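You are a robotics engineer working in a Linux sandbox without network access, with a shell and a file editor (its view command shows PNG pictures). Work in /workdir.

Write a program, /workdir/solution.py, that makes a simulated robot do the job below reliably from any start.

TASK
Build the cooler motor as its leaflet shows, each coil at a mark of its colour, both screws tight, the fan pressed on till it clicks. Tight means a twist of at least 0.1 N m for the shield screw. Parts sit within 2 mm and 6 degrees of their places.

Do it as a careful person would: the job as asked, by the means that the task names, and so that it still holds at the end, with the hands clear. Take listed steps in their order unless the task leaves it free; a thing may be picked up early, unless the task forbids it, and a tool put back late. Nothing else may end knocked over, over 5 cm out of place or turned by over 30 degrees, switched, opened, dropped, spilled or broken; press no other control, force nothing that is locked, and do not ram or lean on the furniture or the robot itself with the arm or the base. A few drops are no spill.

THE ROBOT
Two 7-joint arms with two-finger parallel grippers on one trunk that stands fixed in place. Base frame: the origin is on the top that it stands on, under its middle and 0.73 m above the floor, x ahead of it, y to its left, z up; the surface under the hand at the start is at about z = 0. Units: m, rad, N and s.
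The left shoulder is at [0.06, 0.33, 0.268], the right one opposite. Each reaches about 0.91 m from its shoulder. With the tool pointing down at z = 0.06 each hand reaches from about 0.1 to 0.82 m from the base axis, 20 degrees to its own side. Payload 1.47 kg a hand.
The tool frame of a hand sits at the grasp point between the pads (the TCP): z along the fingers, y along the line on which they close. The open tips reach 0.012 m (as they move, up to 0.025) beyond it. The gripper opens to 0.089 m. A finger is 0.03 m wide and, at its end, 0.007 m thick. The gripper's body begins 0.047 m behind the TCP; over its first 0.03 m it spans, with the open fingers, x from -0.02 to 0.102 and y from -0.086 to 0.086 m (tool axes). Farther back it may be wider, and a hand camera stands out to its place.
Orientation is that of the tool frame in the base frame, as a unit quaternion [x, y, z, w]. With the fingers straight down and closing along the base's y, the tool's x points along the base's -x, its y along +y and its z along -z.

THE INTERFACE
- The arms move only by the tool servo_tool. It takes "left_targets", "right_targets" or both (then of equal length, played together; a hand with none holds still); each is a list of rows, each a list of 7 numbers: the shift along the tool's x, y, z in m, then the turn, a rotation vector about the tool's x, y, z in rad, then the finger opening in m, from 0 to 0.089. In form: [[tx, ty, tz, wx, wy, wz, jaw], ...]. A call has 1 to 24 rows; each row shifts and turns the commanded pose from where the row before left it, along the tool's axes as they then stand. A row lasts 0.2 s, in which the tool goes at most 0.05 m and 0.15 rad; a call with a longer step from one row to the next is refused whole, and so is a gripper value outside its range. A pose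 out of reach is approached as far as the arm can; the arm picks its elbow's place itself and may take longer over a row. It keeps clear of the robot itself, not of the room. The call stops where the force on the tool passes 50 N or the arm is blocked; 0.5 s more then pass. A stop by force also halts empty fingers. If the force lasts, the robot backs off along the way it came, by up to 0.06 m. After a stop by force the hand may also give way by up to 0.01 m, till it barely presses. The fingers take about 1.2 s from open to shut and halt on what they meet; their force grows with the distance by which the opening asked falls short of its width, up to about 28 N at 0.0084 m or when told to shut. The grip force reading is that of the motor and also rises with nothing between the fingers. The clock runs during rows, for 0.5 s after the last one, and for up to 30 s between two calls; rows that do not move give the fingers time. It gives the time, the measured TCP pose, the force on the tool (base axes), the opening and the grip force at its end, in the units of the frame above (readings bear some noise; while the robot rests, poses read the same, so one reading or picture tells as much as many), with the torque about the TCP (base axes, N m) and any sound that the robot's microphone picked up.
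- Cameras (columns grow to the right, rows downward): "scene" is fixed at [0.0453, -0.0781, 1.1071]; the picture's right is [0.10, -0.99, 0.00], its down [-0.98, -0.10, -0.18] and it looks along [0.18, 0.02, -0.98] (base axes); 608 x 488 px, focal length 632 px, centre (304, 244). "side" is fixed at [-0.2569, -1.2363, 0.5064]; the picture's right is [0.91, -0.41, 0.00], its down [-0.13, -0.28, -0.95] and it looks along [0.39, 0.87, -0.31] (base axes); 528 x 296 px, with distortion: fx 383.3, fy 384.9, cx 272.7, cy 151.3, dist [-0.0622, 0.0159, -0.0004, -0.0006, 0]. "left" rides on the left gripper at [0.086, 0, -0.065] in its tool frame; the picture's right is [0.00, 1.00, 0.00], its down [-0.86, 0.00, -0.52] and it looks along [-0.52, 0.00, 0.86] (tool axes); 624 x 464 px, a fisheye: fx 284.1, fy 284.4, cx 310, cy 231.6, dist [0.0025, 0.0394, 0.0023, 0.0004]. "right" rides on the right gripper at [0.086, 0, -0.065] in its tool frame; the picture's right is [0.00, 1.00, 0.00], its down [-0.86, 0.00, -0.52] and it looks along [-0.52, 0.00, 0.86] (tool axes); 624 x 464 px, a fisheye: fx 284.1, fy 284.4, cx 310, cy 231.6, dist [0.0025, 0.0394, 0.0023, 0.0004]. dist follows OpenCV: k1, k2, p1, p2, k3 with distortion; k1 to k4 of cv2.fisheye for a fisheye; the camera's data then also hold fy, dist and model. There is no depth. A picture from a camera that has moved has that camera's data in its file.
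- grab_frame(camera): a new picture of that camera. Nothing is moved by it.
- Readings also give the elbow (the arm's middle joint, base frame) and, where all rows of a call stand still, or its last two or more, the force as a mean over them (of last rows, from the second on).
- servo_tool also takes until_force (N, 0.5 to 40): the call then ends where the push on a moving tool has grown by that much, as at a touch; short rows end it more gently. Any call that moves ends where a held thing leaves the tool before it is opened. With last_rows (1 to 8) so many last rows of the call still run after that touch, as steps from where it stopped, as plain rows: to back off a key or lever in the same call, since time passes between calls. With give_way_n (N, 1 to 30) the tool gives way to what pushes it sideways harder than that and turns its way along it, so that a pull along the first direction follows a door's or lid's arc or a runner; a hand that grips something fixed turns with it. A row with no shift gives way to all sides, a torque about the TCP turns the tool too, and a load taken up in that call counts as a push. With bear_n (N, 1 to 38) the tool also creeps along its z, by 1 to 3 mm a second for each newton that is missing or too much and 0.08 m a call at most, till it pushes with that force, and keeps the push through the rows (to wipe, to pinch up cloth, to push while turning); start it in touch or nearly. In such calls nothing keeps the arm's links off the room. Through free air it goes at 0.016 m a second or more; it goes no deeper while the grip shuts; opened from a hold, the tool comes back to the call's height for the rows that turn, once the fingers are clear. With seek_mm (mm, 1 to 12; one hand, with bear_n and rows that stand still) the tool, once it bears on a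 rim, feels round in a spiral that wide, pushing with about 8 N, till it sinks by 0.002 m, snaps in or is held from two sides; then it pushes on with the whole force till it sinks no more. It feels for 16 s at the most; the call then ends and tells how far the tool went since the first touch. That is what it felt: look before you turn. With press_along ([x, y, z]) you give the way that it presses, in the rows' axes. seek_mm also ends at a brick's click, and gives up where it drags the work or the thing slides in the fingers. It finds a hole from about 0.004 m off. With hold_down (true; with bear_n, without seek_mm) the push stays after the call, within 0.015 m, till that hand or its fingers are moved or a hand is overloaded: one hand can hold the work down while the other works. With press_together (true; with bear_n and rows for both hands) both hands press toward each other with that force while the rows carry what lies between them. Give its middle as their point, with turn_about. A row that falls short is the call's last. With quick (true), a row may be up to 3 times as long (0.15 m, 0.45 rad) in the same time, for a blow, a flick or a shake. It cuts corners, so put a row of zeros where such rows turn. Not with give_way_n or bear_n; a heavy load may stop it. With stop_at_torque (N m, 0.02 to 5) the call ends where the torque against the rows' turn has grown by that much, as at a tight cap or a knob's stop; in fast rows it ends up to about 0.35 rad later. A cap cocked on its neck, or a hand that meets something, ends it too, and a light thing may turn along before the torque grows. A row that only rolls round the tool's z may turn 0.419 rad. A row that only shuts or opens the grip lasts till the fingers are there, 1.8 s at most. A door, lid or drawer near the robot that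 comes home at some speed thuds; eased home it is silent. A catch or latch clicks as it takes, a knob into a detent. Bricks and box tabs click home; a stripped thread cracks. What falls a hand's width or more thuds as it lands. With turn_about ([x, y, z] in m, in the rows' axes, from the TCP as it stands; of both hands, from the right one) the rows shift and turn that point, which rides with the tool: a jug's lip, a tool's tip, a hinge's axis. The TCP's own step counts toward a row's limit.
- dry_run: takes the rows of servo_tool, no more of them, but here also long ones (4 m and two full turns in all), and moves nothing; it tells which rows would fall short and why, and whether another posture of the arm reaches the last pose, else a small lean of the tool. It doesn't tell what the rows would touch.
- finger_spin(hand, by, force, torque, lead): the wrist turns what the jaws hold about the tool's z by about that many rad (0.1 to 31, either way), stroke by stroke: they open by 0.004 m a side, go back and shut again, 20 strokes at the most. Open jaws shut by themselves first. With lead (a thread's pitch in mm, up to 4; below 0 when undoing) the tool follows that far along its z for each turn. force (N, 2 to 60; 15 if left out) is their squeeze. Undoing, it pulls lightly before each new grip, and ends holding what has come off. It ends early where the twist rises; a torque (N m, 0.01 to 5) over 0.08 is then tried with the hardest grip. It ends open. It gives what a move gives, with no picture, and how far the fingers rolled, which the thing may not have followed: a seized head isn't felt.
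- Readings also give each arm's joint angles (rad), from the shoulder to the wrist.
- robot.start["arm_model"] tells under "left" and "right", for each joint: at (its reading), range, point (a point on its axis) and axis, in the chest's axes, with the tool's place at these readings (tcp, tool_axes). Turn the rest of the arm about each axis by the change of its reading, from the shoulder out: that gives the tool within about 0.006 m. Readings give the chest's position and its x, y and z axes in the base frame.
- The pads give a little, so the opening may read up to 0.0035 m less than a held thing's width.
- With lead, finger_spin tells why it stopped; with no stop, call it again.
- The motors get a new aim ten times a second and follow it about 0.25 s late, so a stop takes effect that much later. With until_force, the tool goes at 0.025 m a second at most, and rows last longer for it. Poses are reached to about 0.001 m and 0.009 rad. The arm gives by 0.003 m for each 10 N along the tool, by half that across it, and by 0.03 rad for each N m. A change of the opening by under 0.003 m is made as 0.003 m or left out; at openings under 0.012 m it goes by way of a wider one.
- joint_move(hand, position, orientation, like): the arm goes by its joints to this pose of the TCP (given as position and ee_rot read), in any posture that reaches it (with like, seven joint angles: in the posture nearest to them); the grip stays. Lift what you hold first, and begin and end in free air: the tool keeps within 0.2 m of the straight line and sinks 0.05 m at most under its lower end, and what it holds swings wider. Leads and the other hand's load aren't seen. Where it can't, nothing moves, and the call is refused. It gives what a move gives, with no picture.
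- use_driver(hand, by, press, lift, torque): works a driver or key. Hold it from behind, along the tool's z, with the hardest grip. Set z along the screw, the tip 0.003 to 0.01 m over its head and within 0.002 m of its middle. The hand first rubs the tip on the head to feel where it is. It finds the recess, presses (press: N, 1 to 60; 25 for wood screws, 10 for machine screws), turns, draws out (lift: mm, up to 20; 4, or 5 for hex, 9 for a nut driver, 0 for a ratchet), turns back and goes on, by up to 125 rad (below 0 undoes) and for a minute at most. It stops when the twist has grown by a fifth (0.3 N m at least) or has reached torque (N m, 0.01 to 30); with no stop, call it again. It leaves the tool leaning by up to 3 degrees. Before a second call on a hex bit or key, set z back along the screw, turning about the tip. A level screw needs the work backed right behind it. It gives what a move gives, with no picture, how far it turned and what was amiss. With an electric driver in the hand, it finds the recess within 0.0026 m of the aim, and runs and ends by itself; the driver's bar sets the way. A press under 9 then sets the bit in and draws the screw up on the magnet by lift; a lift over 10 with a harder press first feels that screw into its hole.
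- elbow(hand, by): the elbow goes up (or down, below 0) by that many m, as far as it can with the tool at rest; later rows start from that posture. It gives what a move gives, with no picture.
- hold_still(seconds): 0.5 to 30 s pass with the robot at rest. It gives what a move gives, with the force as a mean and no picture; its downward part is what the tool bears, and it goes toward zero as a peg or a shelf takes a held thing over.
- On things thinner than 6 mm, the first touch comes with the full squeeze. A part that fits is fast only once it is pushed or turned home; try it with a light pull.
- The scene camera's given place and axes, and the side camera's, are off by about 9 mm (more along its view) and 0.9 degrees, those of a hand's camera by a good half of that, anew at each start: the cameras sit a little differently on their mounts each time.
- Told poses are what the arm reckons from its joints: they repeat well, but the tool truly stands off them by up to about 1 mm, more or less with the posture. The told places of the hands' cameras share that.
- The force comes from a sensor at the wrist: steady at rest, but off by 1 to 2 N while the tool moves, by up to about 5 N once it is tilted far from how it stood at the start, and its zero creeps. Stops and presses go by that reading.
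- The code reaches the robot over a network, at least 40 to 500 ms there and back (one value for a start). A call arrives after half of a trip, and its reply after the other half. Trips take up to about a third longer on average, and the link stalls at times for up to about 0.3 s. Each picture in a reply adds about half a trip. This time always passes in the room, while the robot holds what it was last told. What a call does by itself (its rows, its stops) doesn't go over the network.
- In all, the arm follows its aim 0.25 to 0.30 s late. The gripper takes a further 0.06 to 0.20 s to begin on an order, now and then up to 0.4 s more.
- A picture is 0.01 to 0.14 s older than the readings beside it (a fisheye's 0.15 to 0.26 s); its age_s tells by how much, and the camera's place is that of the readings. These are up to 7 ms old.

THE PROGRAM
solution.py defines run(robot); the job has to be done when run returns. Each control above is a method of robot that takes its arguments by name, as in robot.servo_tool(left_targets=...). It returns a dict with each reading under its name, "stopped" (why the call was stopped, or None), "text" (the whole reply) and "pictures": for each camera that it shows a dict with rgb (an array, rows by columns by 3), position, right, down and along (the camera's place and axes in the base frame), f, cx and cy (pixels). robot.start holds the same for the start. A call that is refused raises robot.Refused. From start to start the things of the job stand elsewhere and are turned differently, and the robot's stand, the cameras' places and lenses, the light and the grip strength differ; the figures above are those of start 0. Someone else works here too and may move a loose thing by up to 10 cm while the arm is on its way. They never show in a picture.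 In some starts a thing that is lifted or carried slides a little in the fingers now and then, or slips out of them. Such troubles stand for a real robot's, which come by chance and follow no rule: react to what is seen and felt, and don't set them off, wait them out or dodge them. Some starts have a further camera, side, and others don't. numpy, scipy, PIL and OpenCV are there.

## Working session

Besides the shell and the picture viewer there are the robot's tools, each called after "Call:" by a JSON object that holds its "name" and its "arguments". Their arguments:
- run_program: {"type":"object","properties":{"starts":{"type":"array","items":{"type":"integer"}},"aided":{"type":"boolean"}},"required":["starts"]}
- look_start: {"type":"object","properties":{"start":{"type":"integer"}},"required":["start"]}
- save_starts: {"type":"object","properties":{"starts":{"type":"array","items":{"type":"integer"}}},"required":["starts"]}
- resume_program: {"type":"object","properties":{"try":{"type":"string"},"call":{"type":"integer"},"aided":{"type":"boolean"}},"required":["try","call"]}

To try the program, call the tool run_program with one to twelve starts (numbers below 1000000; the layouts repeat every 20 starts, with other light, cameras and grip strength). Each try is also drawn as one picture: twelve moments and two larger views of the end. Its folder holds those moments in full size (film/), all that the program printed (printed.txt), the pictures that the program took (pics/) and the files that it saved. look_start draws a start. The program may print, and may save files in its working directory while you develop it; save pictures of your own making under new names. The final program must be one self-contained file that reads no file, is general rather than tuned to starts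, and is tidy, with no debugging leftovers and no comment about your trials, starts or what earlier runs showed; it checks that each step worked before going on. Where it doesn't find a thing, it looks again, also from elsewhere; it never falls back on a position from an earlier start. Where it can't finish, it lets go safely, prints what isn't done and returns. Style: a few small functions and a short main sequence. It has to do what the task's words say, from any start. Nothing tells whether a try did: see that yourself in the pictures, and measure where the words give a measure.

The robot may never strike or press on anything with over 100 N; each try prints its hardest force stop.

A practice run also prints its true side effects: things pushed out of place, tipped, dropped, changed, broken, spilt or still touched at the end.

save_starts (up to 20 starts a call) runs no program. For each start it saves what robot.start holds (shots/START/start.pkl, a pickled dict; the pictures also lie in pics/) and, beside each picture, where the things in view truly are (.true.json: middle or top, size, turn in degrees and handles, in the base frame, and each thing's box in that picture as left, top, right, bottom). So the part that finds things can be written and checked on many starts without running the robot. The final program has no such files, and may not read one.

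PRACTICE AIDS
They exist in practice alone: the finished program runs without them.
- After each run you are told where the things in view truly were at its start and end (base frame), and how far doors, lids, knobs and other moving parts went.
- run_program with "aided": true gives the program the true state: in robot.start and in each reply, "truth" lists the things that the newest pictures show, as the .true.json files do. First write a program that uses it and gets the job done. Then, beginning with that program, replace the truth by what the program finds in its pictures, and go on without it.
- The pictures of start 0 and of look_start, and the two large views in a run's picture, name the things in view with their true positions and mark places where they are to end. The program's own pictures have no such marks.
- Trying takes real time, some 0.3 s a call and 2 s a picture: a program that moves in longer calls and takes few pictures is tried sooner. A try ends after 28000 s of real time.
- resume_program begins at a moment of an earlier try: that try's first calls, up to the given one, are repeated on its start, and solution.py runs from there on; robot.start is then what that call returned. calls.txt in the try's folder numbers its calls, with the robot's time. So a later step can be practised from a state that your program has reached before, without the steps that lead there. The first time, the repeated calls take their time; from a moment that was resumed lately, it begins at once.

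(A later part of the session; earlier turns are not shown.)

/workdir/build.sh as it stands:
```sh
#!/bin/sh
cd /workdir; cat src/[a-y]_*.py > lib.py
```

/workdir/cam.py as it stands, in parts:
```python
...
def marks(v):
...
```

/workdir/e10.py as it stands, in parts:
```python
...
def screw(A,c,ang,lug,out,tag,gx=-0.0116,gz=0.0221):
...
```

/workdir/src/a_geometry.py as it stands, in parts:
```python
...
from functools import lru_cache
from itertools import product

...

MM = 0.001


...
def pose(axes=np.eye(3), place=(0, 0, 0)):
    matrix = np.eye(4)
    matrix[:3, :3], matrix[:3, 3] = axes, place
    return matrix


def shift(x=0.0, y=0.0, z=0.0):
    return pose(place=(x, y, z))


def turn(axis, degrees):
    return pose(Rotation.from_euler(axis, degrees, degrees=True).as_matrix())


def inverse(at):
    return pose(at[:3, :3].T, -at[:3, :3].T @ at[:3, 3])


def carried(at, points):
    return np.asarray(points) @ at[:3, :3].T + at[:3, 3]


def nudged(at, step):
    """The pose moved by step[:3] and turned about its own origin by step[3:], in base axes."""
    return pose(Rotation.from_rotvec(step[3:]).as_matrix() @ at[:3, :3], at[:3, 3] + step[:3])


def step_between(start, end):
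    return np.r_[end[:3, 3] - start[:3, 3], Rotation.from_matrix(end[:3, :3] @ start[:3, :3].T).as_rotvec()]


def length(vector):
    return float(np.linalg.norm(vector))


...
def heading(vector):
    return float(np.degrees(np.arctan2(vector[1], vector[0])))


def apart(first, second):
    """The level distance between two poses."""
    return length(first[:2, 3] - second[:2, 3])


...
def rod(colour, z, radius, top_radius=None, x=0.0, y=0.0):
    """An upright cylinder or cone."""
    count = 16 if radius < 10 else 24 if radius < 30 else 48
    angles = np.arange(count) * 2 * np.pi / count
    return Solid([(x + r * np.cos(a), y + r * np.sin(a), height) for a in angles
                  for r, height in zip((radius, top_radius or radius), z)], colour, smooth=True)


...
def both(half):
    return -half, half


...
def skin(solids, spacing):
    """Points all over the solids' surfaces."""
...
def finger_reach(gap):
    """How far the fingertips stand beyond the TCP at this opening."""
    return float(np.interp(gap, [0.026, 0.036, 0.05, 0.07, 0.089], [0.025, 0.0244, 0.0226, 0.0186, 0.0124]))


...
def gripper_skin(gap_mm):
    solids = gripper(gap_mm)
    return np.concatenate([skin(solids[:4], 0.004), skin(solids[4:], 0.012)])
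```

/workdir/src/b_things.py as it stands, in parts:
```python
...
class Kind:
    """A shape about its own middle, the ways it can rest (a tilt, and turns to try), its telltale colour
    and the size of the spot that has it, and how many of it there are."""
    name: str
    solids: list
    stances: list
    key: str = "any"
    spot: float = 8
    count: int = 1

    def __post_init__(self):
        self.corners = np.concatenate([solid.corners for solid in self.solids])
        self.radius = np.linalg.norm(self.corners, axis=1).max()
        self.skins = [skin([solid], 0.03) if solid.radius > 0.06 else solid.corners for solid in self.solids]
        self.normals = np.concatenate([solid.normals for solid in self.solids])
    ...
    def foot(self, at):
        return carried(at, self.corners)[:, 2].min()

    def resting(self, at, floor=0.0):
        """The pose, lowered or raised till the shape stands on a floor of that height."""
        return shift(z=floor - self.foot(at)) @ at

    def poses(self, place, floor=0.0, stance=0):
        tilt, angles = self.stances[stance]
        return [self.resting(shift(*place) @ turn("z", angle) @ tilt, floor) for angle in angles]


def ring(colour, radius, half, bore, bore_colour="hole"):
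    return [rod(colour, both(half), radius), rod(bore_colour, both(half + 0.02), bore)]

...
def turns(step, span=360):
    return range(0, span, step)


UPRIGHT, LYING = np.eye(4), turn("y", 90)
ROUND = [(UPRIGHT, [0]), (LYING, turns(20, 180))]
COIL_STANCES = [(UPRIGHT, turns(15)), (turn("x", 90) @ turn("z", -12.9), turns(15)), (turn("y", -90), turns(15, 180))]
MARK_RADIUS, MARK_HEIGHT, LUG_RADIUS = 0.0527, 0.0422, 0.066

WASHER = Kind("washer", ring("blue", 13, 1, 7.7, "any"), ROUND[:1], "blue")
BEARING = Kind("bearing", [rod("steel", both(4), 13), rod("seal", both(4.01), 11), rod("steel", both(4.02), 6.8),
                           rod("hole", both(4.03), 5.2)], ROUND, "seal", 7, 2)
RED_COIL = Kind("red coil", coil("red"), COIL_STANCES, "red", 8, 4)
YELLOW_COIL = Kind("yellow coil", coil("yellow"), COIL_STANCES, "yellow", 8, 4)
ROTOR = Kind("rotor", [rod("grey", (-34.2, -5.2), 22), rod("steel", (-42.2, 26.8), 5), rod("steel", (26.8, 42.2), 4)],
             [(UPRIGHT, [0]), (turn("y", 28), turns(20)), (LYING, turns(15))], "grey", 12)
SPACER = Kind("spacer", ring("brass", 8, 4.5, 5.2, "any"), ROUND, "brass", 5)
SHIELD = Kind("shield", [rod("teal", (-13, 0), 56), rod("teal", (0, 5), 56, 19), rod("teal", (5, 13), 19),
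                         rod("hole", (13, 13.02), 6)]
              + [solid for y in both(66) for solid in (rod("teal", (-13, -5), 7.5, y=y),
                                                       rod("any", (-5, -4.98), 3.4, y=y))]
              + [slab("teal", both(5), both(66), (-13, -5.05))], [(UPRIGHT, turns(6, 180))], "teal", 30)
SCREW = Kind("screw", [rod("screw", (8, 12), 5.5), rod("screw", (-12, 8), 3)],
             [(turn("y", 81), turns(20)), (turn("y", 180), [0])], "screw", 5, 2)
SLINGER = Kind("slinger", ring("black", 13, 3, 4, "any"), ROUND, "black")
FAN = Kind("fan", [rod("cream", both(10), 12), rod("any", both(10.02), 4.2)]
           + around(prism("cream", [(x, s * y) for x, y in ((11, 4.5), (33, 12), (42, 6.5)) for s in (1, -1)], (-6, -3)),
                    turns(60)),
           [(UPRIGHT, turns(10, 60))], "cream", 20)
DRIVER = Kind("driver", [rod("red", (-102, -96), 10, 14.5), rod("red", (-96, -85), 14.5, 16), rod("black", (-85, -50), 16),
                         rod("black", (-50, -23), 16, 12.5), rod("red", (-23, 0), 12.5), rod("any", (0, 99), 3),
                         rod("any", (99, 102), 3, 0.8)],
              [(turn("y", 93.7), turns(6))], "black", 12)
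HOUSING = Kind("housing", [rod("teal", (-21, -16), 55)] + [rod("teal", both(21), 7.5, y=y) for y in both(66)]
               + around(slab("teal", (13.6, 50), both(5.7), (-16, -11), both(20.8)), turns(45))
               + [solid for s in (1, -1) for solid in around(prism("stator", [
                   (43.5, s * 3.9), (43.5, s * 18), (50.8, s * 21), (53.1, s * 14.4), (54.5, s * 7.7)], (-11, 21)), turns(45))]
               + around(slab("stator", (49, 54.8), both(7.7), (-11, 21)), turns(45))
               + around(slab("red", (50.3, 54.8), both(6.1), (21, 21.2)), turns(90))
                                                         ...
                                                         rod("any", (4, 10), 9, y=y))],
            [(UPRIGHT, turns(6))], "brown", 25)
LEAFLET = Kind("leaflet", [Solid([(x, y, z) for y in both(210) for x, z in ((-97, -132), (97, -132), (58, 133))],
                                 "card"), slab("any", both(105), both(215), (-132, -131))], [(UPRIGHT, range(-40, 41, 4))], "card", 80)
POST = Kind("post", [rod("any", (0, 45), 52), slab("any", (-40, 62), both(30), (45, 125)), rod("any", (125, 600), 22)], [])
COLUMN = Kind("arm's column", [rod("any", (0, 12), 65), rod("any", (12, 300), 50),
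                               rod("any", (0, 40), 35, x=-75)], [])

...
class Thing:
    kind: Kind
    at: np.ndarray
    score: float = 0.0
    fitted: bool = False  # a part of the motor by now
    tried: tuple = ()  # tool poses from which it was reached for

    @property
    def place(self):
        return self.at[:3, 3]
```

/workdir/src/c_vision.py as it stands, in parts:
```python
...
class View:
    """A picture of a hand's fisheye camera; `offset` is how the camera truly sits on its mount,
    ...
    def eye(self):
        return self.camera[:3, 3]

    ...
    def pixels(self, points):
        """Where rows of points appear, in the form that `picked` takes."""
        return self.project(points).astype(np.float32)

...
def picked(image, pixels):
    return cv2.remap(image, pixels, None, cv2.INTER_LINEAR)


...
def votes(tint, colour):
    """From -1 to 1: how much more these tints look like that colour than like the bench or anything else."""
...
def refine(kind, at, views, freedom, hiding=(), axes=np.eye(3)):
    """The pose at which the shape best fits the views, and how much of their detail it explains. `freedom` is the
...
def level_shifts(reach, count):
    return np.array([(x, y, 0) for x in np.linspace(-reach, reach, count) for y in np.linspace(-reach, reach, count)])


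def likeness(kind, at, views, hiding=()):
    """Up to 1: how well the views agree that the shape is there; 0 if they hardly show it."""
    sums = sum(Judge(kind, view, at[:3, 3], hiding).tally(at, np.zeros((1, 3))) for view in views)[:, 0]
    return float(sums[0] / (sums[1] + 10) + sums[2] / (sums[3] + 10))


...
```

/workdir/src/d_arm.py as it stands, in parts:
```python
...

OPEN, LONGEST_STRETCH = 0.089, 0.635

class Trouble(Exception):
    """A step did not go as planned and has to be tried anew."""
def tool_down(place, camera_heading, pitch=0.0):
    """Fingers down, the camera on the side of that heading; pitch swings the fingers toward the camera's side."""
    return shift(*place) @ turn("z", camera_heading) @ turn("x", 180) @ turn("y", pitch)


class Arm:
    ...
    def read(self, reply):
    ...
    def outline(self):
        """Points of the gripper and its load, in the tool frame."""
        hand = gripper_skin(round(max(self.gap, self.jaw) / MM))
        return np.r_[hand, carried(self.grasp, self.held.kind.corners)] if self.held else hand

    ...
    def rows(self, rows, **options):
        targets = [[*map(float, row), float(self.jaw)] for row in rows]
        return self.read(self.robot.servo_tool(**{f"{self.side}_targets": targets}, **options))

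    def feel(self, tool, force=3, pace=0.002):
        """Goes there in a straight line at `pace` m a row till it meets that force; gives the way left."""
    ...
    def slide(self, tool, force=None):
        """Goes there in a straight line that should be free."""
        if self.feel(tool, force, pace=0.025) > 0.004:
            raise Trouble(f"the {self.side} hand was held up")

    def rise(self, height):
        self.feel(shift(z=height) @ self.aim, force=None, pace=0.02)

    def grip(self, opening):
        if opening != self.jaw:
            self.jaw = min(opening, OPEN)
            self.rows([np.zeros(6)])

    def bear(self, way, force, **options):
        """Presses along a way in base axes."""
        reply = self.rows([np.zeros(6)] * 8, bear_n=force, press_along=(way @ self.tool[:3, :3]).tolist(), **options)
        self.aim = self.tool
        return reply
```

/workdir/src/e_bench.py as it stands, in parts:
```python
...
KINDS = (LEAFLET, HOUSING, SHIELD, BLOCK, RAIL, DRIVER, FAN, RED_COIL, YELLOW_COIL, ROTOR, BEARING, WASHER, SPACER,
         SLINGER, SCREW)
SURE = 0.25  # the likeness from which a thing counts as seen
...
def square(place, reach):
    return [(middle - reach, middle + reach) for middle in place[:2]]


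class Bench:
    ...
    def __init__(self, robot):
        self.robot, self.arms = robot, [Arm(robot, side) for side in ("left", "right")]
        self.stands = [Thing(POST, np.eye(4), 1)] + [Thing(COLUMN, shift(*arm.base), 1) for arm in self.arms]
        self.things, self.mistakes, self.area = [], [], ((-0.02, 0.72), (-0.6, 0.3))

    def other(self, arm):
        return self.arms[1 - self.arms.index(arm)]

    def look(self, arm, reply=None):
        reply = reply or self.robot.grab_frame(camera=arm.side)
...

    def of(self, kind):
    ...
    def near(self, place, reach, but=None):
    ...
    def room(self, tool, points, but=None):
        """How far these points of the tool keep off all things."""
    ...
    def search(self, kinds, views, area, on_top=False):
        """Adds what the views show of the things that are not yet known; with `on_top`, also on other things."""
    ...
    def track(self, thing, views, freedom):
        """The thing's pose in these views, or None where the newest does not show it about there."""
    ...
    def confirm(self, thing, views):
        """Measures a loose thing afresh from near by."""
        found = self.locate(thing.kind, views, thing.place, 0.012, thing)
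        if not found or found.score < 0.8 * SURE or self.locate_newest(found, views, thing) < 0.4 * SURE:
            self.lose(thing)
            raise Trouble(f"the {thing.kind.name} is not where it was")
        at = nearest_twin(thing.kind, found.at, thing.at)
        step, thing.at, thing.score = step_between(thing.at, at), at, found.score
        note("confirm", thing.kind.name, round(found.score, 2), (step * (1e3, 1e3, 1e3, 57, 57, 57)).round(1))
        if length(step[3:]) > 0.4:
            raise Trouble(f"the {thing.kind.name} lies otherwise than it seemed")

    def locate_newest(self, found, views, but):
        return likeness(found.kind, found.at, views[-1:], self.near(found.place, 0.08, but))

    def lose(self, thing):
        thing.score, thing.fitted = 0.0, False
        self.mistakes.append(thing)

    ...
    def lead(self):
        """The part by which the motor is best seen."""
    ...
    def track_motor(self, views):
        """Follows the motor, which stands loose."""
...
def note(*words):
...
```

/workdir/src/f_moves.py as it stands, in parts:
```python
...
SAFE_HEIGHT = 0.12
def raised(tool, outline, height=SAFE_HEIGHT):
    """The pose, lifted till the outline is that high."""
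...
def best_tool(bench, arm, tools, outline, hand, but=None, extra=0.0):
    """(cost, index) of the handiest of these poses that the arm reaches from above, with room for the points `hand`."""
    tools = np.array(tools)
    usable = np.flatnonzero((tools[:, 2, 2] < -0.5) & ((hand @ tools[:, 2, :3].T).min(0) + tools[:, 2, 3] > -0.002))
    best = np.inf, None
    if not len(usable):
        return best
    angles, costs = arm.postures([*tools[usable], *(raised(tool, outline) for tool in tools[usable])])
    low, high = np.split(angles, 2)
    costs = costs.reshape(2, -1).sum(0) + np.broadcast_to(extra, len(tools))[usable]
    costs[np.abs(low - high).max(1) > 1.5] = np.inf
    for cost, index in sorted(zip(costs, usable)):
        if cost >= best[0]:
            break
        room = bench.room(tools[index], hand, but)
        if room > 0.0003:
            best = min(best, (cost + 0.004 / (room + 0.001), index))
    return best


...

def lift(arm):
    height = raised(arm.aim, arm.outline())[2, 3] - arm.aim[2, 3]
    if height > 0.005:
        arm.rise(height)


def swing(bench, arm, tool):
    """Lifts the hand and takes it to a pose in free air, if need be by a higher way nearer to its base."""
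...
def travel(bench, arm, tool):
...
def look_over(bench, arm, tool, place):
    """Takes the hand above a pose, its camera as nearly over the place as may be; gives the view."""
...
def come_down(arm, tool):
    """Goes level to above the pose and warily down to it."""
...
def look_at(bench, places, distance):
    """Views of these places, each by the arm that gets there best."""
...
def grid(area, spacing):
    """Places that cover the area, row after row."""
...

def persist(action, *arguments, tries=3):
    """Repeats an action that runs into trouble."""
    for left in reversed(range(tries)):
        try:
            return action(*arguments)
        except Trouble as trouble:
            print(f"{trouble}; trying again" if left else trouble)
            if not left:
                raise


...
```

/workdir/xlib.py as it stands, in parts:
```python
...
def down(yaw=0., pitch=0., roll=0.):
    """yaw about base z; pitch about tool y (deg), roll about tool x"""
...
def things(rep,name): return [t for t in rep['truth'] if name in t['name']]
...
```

```bash
cd /workdir && python - <<'E'
s=open('src/b_things.py').read()
s=s.replace('''    """A shape about its own middle, the ways it can rest (a tilt, and turns to try), its telltale colour
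    and the size of the spot that has it, and how many of it there are."""
    name: str
    solids: list
    stances: list
''','''    """A shape about its own middle, the ways it can rest (a tilt, and turns to try), the turns that leave it
    looking the same, its telltale colour and the size of the spot that has it, and how many of it there are."""
    name: str
    solids: list
    stances: list = ()
    twins: list = (np.eye(4),)
''')
s=s.replace('''        return [self.resting(shift(*place) @ turn("z", angle) @ tilt, floor) for angle in angles]
''','''        return [self.resting(shift(*place) @ turn("z", angle) @ tilt, floor) for angle in angles]

    def nearest_twin(self, at, wanted):
        return max((at @ twin for twin in self.twins), key=lambda twin: (twin * wanted)[:3, :3].sum())
''')
s=s.replace('''UPRIGHT, LYING =''','''def twins(step, flips=(0,)):
    return [turn("z", angle) @ turn("x", flip) for angle in turns(step) for flip in flips]


UPRIGHT, LYING =''')
s=s.replace('''ROUND = [(UPRIGHT, [0]), (LYING, turns(20, 180))]
''','''RING_STANCES, RING_TWINS = [(UPRIGHT, [0]), (LYING, turns(20, 180))], twins(15, (0, 180))
''')
s=s.replace('ROUND[:1], "blue"','RING_STANCES[:1], RING_TWINS, "blue"').replace('ROUND, "','RING_STANCES, RING_TWINS, "')
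s=s.replace('COIL_STANCES, "','COIL_STANCES, twins(360, (0, 180)), "')
s=s.replace('(LYING, turns(15))], "grey"','(LYING, turns(15))], twins(15), "grey"')
s=s.replace('[(UPRIGHT, turns(6, 180))], "','[(UPRIGHT, turns(6, 180))], twins(180), "')
s=s.replace('[0])], "screw"','[0])], twins(15), "screw"')
s=s.replace('turns(10, 60))], "cream"','turns(10, 60))], twins(60), "cream"')
s=s.replace('turns(6))], "black"','turns(6))], twins(90), "black"')
s=s.replace('turns(6))], "brown"','turns(6))], key="brown"').replace('key="brown", 25','key="brown", spot=25')
s=s.replace('range(-40, 41, 4))], "card", 80','range(-40, 41, 4))], key="card", spot=80')
s=s.replace('22)], [])','22)])').replace('x=-75)], [])','x=-75)])')
s=s.replace('''POST = Kind''','''BIT = Kind("driver's bit", [rod("any", (57, 99), 3), rod("any", (99, 102), 3, 1.2)])
POST = Kind''')
open('src/b_things.py','w').write(s)

s=open('src/e_bench.py').read()
s=s.replace('at = nearest_twin(thing.kind, found.at, thing.at)','at = thing.kind.nearest_twin(found.at, thing.at)')
s=s.replace('''        if not found or found.score < 0.8 * SURE or self.locate_newest(found, views, thing) < 0.4 * SURE:
''','''        hiding = self.near(thing.place, 0.08, thing)
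        if not found or found.score < 0.8 * SURE or likeness(thing.kind, found.at, views[-1:], hiding) < 0.4 * SURE:
''')
s=s.replace('''    def locate_newest(self, found, views, but):
        return likeness(found.kind, found.at, views[-1:], self.near(found.place, 0.08, but))

''','')
s=s.replace('''        self.mistakes.append(thing)''','''        self.mistakes.append(Thing(thing.kind, thing.at))''')
s=s.replace('''        self.things, self.mistakes, self.area = [], [], ((-0.02, 0.72), (-0.6, 0.3))''','''        self.things, self.mistakes, self.area = [], [], ((-0.02, 0.72), (-0.6, 0.3))
        self.marks = {RED_COIL: [], YELLOW_COIL: []}''')
open('src/e_bench.py','w').write(s)

s=open('src/d_arm.py').read()
s=s.replace('''    def bear(self''','''    def release(self):
        self.held = None
        self.grip(self.gap + SPARE + 0.001)

    def bear(self''')
s=s.replace('OPEN, LONGEST_STRETCH = 0.089, 0.635','OPEN, SPARE, LONGEST_STRETCH = 0.089, 0.007, 0.635')
s=s.replace('''            self.jaw = min(opening, OPEN)''','''            self.jaw = min(opening, OPEN)''')
s=s.replace('''        hand = gripper_skin(round(max(self.gap, self.jaw) / MM))''','''        hand = gripper_skin(round(max(self.gap, self.jaw) / MM))''')
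open('src/d_arm.py','w').write(s)

s=open('src/f_moves.py').read()
s=s.replace('''    usable = np.flatnonzero((tools[:, 2, 2] < -0.5) & ((hand @ tools[:, 2, :3].T).min(0) + tools[:, 2, 3] > -0.002))
''','''    lowest = (hand @ tools[:, 2, :3].T).min(0) + tools[:, 2, 3]
    usable = np.flatnonzero((tools[:, 2, 2] < -0.5) & (np.abs(tools[:, 2, 1]) < 0.24) & (lowest > -0.0015))
''')
s=s.replace('''    costs = costs.reshape(2, -1).sum(0) + np.broadcast_to(extra, len(tools))[usable]
''','''    costs = costs.reshape(2, -1).sum(0) + (extra + 10 * np.abs(tools[:, 2, 1]))[usable]
''')
a=s.index('def persist(')
s=s[:a]+'''def persist(action, bench, *arguments, tries=3):
    """Repeats an action that runs into trouble, each time from a safe height."""
    for left in reversed(range(tries)):
        try:
            for arm in bench.arms:
                lift(arm)
            return action(bench, *arguments)
        except Trouble as trouble:
            print(f"{trouble}; trying again" if left else trouble)
            if not left:
                raise


def read_marks(bench, views):
    """Notes which of the housing's marks are red and which yellow."""
    for angle in turns(45):
        mark = (bench.motor @ turn("z", angle) @ shift(MARK_RADIUS, 0, MARK_HEIGHT))[None, None, :3, 3]
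        kind = max(bench.marks, key=lambda kind: sum(picked(view.votes(kind.key), view.pixels(mark)) for view in views))
        bench.marks[kind].append(angle)


def survey(bench):
    """Finds the housing, measures the cameras on it and looks over the bench around it."""
    views = [bench.look(arm, bench.robot.start) for arm in bench.arms]
    bench.search((LEAFLET, HOUSING), views, bench.area)
    if not bench.of(HOUSING):
        bench.search((LEAFLET, HOUSING), look_at(bench, grid(((0.2, 0.5), bench.area[1]), 0.3), 0.35), bench.area)
    if not bench.of(HOUSING):
        raise Trouble("the housing is not to be seen")
    housing = bench.of(HOUSING)[0]
    housing.fitted = True
    bench.area = (-0.02, housing.place[0] + 0.3), (housing.place[1] - 0.56, housing.place[1] + 0.56)
    close = [view for arm in bench.arms for view in persist(calibrate, bench, arm)]
    read_marks(bench, close)
    views = look_at(bench, grid(bench.area, 0.23), 0.28)
    rough, bench.things = bench.of(LEAFLET), [housing]
    bench.search([LEAFLET], views, square(housing.place, 0.45))
    bench.things += [] if bench.of(LEAFLET) else rough
    bench.search(KINDS, close + views, bench.area)


def find(bench, kind):
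    """The loose things of a kind. Looks for what has gone from its place, in ever wider rounds."""
    for gone in [thing for thing in bench.things if not thing.score]:
        bench.things.remove(gone)
        known, middle = len(bench.things), gone.place * (1, 1, 0)
        for reach, spacing in ((0.1, 0.1), (0.22, 0.15)):
            if len(bench.things) == known:
                views = look_at(bench, grid(square(middle, reach), spacing), 0.24)
                bench.search([gone.kind], views, square(middle, reach + 0.08), on_top=True)
        for thing in bench.things[known:]:
            thing.tried = gone.tried
    for spacing, distance in ((0.23, 0.3), (0.16, 0.22)):
        if all(thing.fitted for thing in bench.of(kind)):
            bench.search(KINDS, look_at(bench, grid(bench.area, spacing), distance), bench.area, on_top=spacing < 0.2)
    loose = [thing for thing in bench.of(kind) if not thing.fitted]
    if not loose:
        raise Trouble(f"no {kind.name} is to be seen")
    return loose
'''
open('src/f_moves.py','w').write(s)
E
cat > src/g_handling.py <<'E'


# ---------------------------------------------------------------- taking things and laying them down

@dataclass(eq=False)
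class Hold:
    tool: np.ndarray  # in the thing's frame
    width: float
    cost: float


def holds(height, width, depth, headings=(0,), leans=(0,), offset=0, cost=0.0, x=0.0):
    """Ways to pinch a thing at a height on its axis, `depth` behind the fingertips (mm, degrees).
    Leaning fingers have that point `offset` nearer to their lower corner."""
    return [Hold(shift(x * MM, 0, height * MM) @ turn("z", angle) @ turn("x", 180) @ turn("y", lean)
                 @ shift(np.sign(lean) * offset * MM, 0, depth * MM - finger_reach(width * MM)),
                 width * MM, cost + min(abs(lean), 45) / 15) for angle in headings for lean in leans]


def corner_holds(height, width, headings=(0,)):
    return holds(height, width, 2.5, headings, (-45, -30, -15, 15, 30, 45), offset=11, cost=1)


ANY_LEAN = (-90, -65, -45, -20, 0, 20, 45, 65, 90)
COIL_HOLDS = holds(16.5, 16.8, 3.4, (90, 270), x=-1.1)
HOLDS = {  # these serve to fit the thing
    WASHER: holds(0, 26, 3.5) + corner_holds(0, 26) + holds(0, 26, 1.2, cost=2),
    BEARING: holds(2, 26, 3.5) + corner_holds(2.5, 26),
    RED_COIL: COIL_HOLDS, YELLOW_COIL: COIL_HOLDS,
    ROTOR: holds(13, 10, 6, leans=(-45, -30, -15, 0, 15, 30, 45)) + holds(36, 8, 3, leans=(-45, 45), offset=8, cost=2),
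    SPACER: holds(0, 16, 3.5) + corner_holds(1.5, 16),
    SHIELD: holds(10, 38, 3, turns(20, 180)) + corner_holds(11.5, 38, turns(45, 180)),
    SCREW: holds(10, 11, 3.3, leans=(-31,), offset=-11.3),
    SLINGER: holds(0, 26, 2) + corner_holds(2, 26),
    FAN: holds(6, 24, 5, (0, 30)) + corner_holds(6, 24, (0, 30)),
    DRIVER: holds(-14, 27.5, 10, leans=(90,))}
COIL_SHIFTS = holds(3, 26, 6, (90, 270), ANY_LEAN, x=0.3) + holds(3, 26, 6, (0, 180), ANY_LEAN, cost=1)
SHIFTING_HOLDS = {  # these serve only to move it to a better spot
    RED_COIL: COIL_SHIFTS, YELLOW_COIL: COIL_SHIFTS,
    SCREW: holds(10, 11, 4, leans=both(81)) + holds(0, 6, 2, leans=both(135), offset=-12, cost=1),
    DRIVER: holds(-14, 27.5, 10, leans=(-90,)) + holds(-14, 27.5, 4, leans=(-115, -65, 65, 115), cost=2)}


def handiest(bench, arm, thing, poses, hold):
    """(cost, pose): the one of these poses of the thing, or of their twins, at which the arm best has that hold."""
    hand = gripper_skin(round((hold.width + SPARE) / MM))
    poses = [at @ twin for at in poses for twin in thing.kind.twins]
    tools = [at @ hold.tool for at in poses]
    again = [sum(np.abs(tool - tried).max() < 0.3 for tried in thing.tried) for tool in tools]
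    outline = np.r_[hand, carried(inverse(hold.tool), thing.kind.corners)]
    cost, index = best_tool(bench, arm, tools, outline, hand, thing, extra=0.7 * np.array(again))
    return cost, poses[index or 0]


def best_move(bench, thing, start, goals, choice):
    """(arm, hold, the twin of `start` to which the hold refers) for taking the thing to one of its goals,
    which are listed by arm; None if none of the holds in `choice` will do."""
    least, move = np.inf, None
    for hold, arm in product(sorted(choice, key=lambda hold: hold.cost), goals):
        if hold.cost + 0.3 < least:
            cost, twin = handiest(bench, arm, thing, [start], hold)
            cost += hold.cost + 0.2 * arm.parked
            if cost < least:
                cost += handiest(bench, arm, thing, goals[arm], hold)[0]
            if cost < least:
                least, move = cost, (arm, hold, twin)
    note("move", thing.kind.name, round(least, 1), move and (move[0].side, round(move[1].cost, 1)))
    return move


def where_to(bench, arm, poses):
    """The handiest of these poses for the held thing; None if the arm has it at none of them."""
    cost, at = handiest(bench, arm, arm.held, poses, Hold(inverse(arm.grasp), arm.gap + 0.001, 0))
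    return at if np.isfinite(cost) else None


def track_held(arm, view, freedom=(0.6, 0.6, 2, 1.5, 3, 1.5), kind=None):
    """Corrects the held thing's pose in the tool: it may have slid or swung between the pads."""
    bare = View(view.picture, view.tool, arm.gap, arm.offset)
    at = refine(kind or arm.held.kind, view.tool @ arm.grasp, [bare], freedom, axes=view.tool[:3, :3])[0]
    note("held", arm.held.kind.name, (step_between(arm.grasp, inverse(view.tool) @ at) * (1e3, 1e3, 1e3, 57, 57, 57)).round(1))
    arm.held.at, arm.grasp = at, inverse(view.tool) @ at


def close_on(arm, thing, hold):
    arm.grip(0)
    note("gap", round(arm.gap * 1e3, 1), hold.width * 1e3)
    if not hold.width - 0.0045 < arm.gap < hold.width + 0.002:
        arm.grip(max(arm.gap, hold.width) + SPARE)
        raise Trouble(f"the fingers did not close on the {thing.kind.name} as they should")
    arm.held, arm.grasp = thing, inverse(hold.tool)
    arm.grasp[[0, 2], 3] = carried(inverse(arm.tool), thing.place)[[0, 2]]


def pick(bench, thing, arm, hold, twin):
    thing.at = twin
    arm.grip(hold.width + SPARE)
    views = [look_over(bench, arm, thing.at @ hold.tool, thing.place)]
    bench.confirm(thing, views)
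    come_down(arm, raised(thing.at @ hold.tool, arm.outline(), thing.top + 0.02))
    bench.confirm(thing, views + [bench.look(arm)])
    tool = thing.at @ hold.tool
    thing.tried += (tool,)
    if bench.room(tool, arm.outline(), thing) < 0:
        raise Trouble(f"there is no room for the fingers at the {thing.kind.name}")
    arm.slide(raised(tool, arm.outline(), thing.top + 0.008), force=4)
    if arm.feel(tool) > 0.0025:
        raise Trouble(f"the fingers met something at the {thing.kind.name}")
    close_on(arm, thing, hold)
    lift(arm)


def lay_down(bench, arm, at):
    """Sets the held thing on the bench in that pose."""
    thing = arm.held
    travel(bench, arm, raised(at @ inverse(arm.grasp), arm.outline()))
    track_held(arm, bench.look(arm))
    tool = at @ inverse(arm.grasp)
    arm.slide(raised(tool, arm.outline(), 0.06))
    arm.feel(shift(z=0.012) @ tool, pace=0.004)
    arm.feel(shift(z=-0.006) @ tool)
    if thing.kind.foot(thing.at) > 0.008:
        bench.stands.append(Thing(thing.kind, at, 1))
        raise Trouble(f"something is in the way of the {thing.kind.name}")
    arm.release()
    thing.at, thing.tried = at, ()
    lift(arm)


def free_poses(bench, thing, stances):
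    """Spot by spot, the poses in which the thing would rest with room all round; first where both arms reach."""
    points = skin(thing.kind.solids, 0.015)
    for spot in sorted(grid(((0.15, 0.51), (-0.36, 0.36)), 0.06), key=lambda spot: length(spot - (0.33, 0, 0))):
        choices = [thing.kind.poses(spot, 0, stance) for stance in stances]
        poses = [at for choice in choices for at in choice[::len(choice) // 13 + 1] if bench.room(at, points, thing) > 0.028]
        if poses:
            yield poses


def set_aside(bench, arm):
    for poses in free_poses(bench, arm.held, range(len(arm.held.kind.stances))):
        at = where_to(bench, arm, poses)
        if at is not None:
            return lay_down(bench, arm, at)
    raise Trouble(f"there is no spot for the {arm.held.kind.name}")


def shift_over(bench, thing, goals):
    """Moves a thing to a free spot, if possible so that one more move takes it to a goal."""
    kind = thing.kind
    for stances, foresee in (([0], True), (range(len(kind.stances)), False)):
        for poses in islice(free_poses(bench, thing, stances), 0, 12, 3):
            poses = [at for at in poses if not foresee or best_move(bench, thing, at, goals, HOLDS[kind])]
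            move = poses and best_move(bench, thing, thing.at, dict.fromkeys(bench.arms, poses),
                                       HOLDS[kind] + SHIFTING_HOLDS.get(kind, []))
            if move:
                pick(bench, thing, *move)
                at = where_to(bench, move[0], poses)
                return set_aside(bench, move[0]) if at is None else lay_down(bench, move[0], at)
    thing.score = 0.0
    raise Trouble(f"neither hand gets at the {kind.name}")


def fetch(bench, kind, goals):
    """Takes a thing of that kind so that it can be brought to one of the goals; gives the arm that has it."""
    thing = max(find(bench, kind), key=lambda thing: thing.score - 0.1 * len(thing.tried))
    for _ in range(3):
        move = best_move(bench, thing, thing.at, goals, HOLDS[kind])
        if move:
            pick(bench, thing, *move)
            return move[0]
        shift_over(bench, thing, goals)
    raise Trouble(f"the {kind.name} cannot be taken the right way")


def holder(bench):
    return next((arm for arm in bench.arms if arm.held), None)
E
cat > src/h_fitting.py <<'E'


# ---------------------------------------------------------------- fitting the parts

@dataclass
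class Step:
    """A part's place in the motor (mm): the height of its middle, the height at which fingertips `gap` apart rest on
    it, how far above its seat it is let go, and how hard it is pressed home (N)."""
    kind: Kind
    height: float
    felt: float
    gap: float = 0
    drop: float = 0.5
    force: float = 4

    def seats(self, bench):
        """The part's free seats, in the motor's frame."""
        radius, angles = ((COIL_RADIUS, bench.marks[self.kind]) if self.kind in bench.marks else
                          (LUG_RADIUS, (90, 270)) if self.kind is SCREW else (0, [0]))
        seats = [turn("z", angle) @ shift(radius, 0, self.height * MM) for angle in angles]
        fitted = [thing.place for thing in bench.of(self.kind) if thing.fitted]
        return [seat for seat in seats if all(length((bench.motor @ seat)[:3, 3] - place) > 0.01 for place in fitted)]


def motor_top(bench):
    return max(thing.top for thing in bench.things if thing.fitted)


def lower_in(arm, tool, force):
    """Lowers the held part till the tool is there, feeling round for the way where it catches; True if it got there."""
    for _ in range(3):
        arm.feel(shift(z=tool[2, 3] - 0.003 - arm.aim[2, 3]) @ arm.aim, force)
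        note("left", round((arm.tool - tool)[2, 3] * 1e3, 1), ((arm.tool - tool)[:2, 3] * 1e3).round(1))
        if arm.tool[2, 3] < tool[2, 3] + 0.0015:
            break
        reply = arm.bear(DOWN, 6, seek_mm=3)
        note("seek", reply["stopped"], ((arm.tool - tool)[:3, 3] * 1e3).round(1))
    return arm.tool[2, 3] < tool[2, 3] + 0.003


def insert(bench, arm, step, seat):
    """Brings the held part over its seat, lowers it in and lets go."""
    def tool():
        return shift(z=step.drop * MM) @ bench.motor @ seat @ inverse(arm.grasp)

    views = [look_over(bench, arm, tool(), bench.lead.place)]
    for gap in (0.012, 0.004):
        bench.track_motor(views)
        track_held(arm, views[-1])
        come_down(arm, raised(tool(), arm.outline(), motor_top(bench) + gap))
        views += [bench.look(arm)] if len(views) < 2 else []
    arm.held.tried += (tool(),)
    if not lower_in(arm, tool(), 3):
        lift(arm)
        name = arm.held.kind.name
        set_aside(bench, arm)
        raise Trouble(f"the {name} would not go in")
    arm.release()


def press_home(bench, arm, step, place):
    """Presses on a part with the fingertips; gives how far it stands above its seat."""
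    tool = tool_down((*place[:2], step.felt * MM + finger_reach(step.gap * MM)), heading(arm.aim[:3, 0]))
    clear = max(motor_top(bench), step.felt * MM) + 0.015
    lift(arm, clear)
    arm.slide(raised(tool, arm.outline(), clear))
    arm.grip(step.gap * MM)
    arm.feel(shift(z=0.012) @ tool, pace=0.004)
    for force in (3, max(step.force, 8)):
        arm.feel(shift(z=-0.004 - 0.0004 * force) @ tool, force, pace=0.0015)
        proud = arm.tool[2, 3] - tool[2, 3]
        note("proud", round(proud * 1e3, 1))
        if proud < 0.001 and force >= step.force - 1:
            break
    lift(arm, clear + 0.01)
    return proud


def fit(bench, step):
    """Fits one part and checks by touch and by sight that it sits."""
    def goals():
        return [shift(z=step.drop * MM) @ bench.motor @ seat for seat in step.seats(bench)]

    arm = holder(bench) or fetch(bench, step.kind, dict.fromkeys(bench.arms, goals()))
    thing, goal = arm.held, where_to(bench, arm, goals())
    if goal is None:
        set_aside(bench, arm)
        raise Trouble(f"the {step.kind.name} has to be taken another way")
    seat = inverse(bench.motor) @ shift(z=-step.drop * MM) @ goal
    insert(bench, arm, step, seat)
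    thing.at = bench.motor @ seat
    proud = press_home(bench, arm, step, thing.place)
    arm.grip(0.05)
    at = bench.track(thing, [bench.look(arm)], (1.5, 1.5, 0.1, 0.01, 0.01, 3))
    if at is None or abs(proud) > 0.0015 or apart(at, thing.at) > 0.003:
        thing.score = 0.0
        raise Trouble(f"the {step.kind.name} does not sit right")
    thing.fitted = True
    if step.kind is SHIELD:
        thing.at = at
E
cat > src/i_driving.py <<'E'


# ---------------------------------------------------------------- the screwdriver

SIDE_HOLD, END_HOLD = HOLDS[DRIVER][0], holds(-60, 32, 13, leans=(180,))[0]
TIP, TIGHT_HEAD = np.array([0, 0, 0.102]), 0.054


def meeting(arm):
    """The driver's pose for passing it between this arm, which has it from the side, and the other."""
    side = np.sign(arm.base[1])
    return tool_down((0.33, side * 0.11, 0.22), side * 90, -45) @ inverse(SIDE_HOLD.tool)


def from_behind(arm):
    """Whether the arm holds the driver along its fingers."""
    return arm.grasp[2, 2] > 0.7


def hand_over(bench, giver):
    """Passes the driver to the other hand, which takes it from the side if the giver has it from behind, and back."""
    taker, thing, back = bench.other(giver), giver.held, from_behind(giver)
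    at = meeting(taker if back else giver)
    behind = max((at @ twin @ END_HOLD.tool for twin in DRIVER.twins), key=lambda tool: tool[0, 0])
    given, taken = (behind, at @ SIDE_HOLD.tool)[::1 if back else -1]
    hold = SIDE_HOLD if back else END_HOLD
    travel(bench, giver, given)
    track_held(giver, bench.look(giver), (3, 3, 3, 3, 3, 0.01) if back else (2, 0.3, 2, 1, 4, 1))
    giver.slide(DRIVER.nearest_twin(at, thing.at) @ inverse(giver.grasp))
    taker.grip(hold.width + 0.025)
    swing(bench, taker, taken @ shift(z=-0.1))
    try:
        giver.rows([np.zeros(6)])
        taker.slide(taken, force=5)
        thing.at = taken @ inverse(hold.tool)
        close_on(taker, thing, hold)
    except Trouble:
        taker.slide(taken @ shift(z=-0.1))
        raise
    giver.held = None
    giver.grip(0.06)
    giver.slide(giver.aim @ shift(z=-0.1))
    return taker


def tip_over(bench, arm, place, tip):
    """(cost, pose) of the handiest upright tool pose that has the point `tip` of the tool at that place."""
    hand = gripper_skin(32)
    tools = [tool_down(place, angle) @ shift(*-tip) for angle in turns(20)]
    cost, index = best_tool(bench, arm, tools, np.r_[hand, [tip]], hand, arm.held)
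    return cost, tools[index or 0]


def take_driver(bench):
    """Gets the driver into a hand that reaches both screws, held from behind; gives that arm."""
    arm = holder(bench)
    if arm and from_behind(arm):
        return arm
    tip = carried(inverse(END_HOLD.tool), TIP)
    costs = {arm: max(tip_over(bench, arm, screw.place, tip)[0] for screw in bench.of(SCREW)) for arm in bench.arms}
    goals = {giver: [meeting(giver)] for giver in bench.arms if costs[bench.other(giver)] < min(costs.values()) + 1.5}
    if not goals:
        raise Trouble("neither hand reaches the screws with the driver")
    if arm and (arm not in goals or where_to(bench, arm, goals[arm]) is None):
        set_aside(bench, arm)
    return hand_over(bench, holder(bench) or fetch(bench, DRIVER, goals))


def tip_of(arm, tool):
    return carried(tool @ arm.grasp, TIP)


def gauge(bench, arm, screw):
    """Measures the driver in the hand: its length by touching the bench near the screw, its tip by sight."""
    spots = sorted(grid(square(screw.place, 0.16), 0.04), key=lambda spot: length(spot - screw.place))
    for spot in (spot for spot in spots if bench.room(shift(*spot), level_shifts(0.01, 3), arm.held) > 0.025):
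        cost, tool = tip_over(bench, arm, spot, tip_of(arm, np.eye(4)))
        if cost < 4:
            break
    travel(bench, arm, raised(tool, arm.outline()))
    come_down(arm, shift(z=0.025) @ tool)
    if arm.feel(shift(z=-0.02) @ tool) < 0.002:
        raise Trouble("the driver's tip did not meet the bench")
    note("driver longer by", round(tip_of(arm, arm.tool)[2] * 1e3, 1))
    arm.grasp = shift(z=tip_of(arm, arm.tool)[2]) @ arm.grasp
    arm.rise(0.03)
    view = bench.look(arm)
    for kind, freedom in ((DRIVER, 3), (DRIVER, 3), (BIT, 0.3)):
        track_held(arm, view, (1.5, 1.5, 0.01, freedom, freedom, 0.01), kind)


def aim(bench, arm, screw):
    """Sets the driver's tip just over the screw's head; gives the height at which it touched the head."""
    gauge(bench, arm, screw)
    tool = tip_over(bench, arm, screw.place, tip_of(arm, np.eye(4)))[1]
    views = [look_over(bench, arm, tool, bench.lead.place)]
    bench.track_motor(views)
    come_down(arm, shift(z=0.035) @ tool)
    views.append(bench.look(arm))
    bench.track_motor(views)
    for height in (0.02, 0.016):
        arm.slide(shift(*screw.place + (0, 0, height) - tip_of(arm, views[-1].tool)) @ arm.aim, force=3)
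        views.append(bench.look(arm))
    if arm.feel(shift(*screw.place - tip_of(arm, views[-1].tool)) @ arm.aim) < 0.001:
        raise Trouble("the driver missed the screw")
    touched = tip_of(arm, arm.tool)[2]
    note("touched", (tip_of(arm, arm.tool) * 1e3).round(1), (screw.place * 1e3).round(1))
    arm.rise(0.007)
    return touched


def tighten(bench, screw):
    """Drives a screw till the twist has grown, and checks that its head is down."""
    arm = take_driver(bench)
    aim(bench, arm, screw)
    for _ in range(8):
        stop = arm.read(bench.robot.use_driver(hand=arm.side, by=100, press=10, lift=4, torque=0.2))["stopped"]
        arm.aim = arm.tool
        note("driven", stop)
        if stop:
            break
    if "twist has grown" not in (stop or ""):
        raise Trouble(f"the screw is not tight yet ({stop})")
    if aim(bench, arm, screw) > TIGHT_HEAD + 0.001:
        raise Trouble("the screw's head is not down")


def return_driver(bench, home):
    """Lays the driver back where it lay."""
    poses = [shift(*aside) @ nudged(home, np.array([0, 0, 0, 0, 0, angle]))
             for aside in level_shifts(0.012, 2) for angle in (-0.15, 0, 0.15)]
    arm = holder(bench)
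    if arm and from_behind(arm):
        arm = hand_over(bench, arm)
    if arm and where_to(bench, arm, poses) is None:
        set_aside(bench, arm)
    arm = holder(bench) or fetch(bench, DRIVER, dict.fromkeys(bench.arms, poses))
    at = where_to(bench, arm, poses)
    if at is None:
        raise Trouble("the driver has to be taken another way")
    lay_down(bench, arm, at)
E
python - <<'E'
s=open('/workdir/src/a_geometry.py').read()
s=s.replace('from itertools import product','from itertools import islice, product').replace('MM = 0.001\n','MM, DOWN = 0.001, np.array([0, 0, -1.0])\n')
open('/workdir/src/a_geometry.py','w').write(s)
s=open('/workdir/src/b_things.py').read()
s=s.replace('MARK_RADIUS, MARK_HEIGHT, LUG_RADIUS = 0.0527, 0.0422, 0.066','MARK_RADIUS, MARK_HEIGHT, LUG_RADIUS, COIL_RADIUS = 0.0527, 0.0422, 0.066, 0.035')
s+='''
    @property
    def top(self):
        return carried(self.at, self.kind.corners)[:, 2].max()
'''
open('/workdir/src/b_things.py','w').write(s)
s=open('/workdir/src/f_moves.py').read()
s=s.replace('''def lift(arm):
    height = raised(arm.aim, arm.outline())[2, 3] - arm.aim[2, 3]
    if height > 0.005:
        arm.rise(height)
''','''def lift(arm, height=SAFE_HEIGHT):
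    way = raised(arm.aim, arm.outline(), height)[2, 3] - arm.aim[2, 3]
    if way > 0.003:
        arm.rise(way)
''')
open('/workdir/src/f_moves.py','w').write(s)
E
./build.sh; python -c "import lib"
```

```text
(no output)
```

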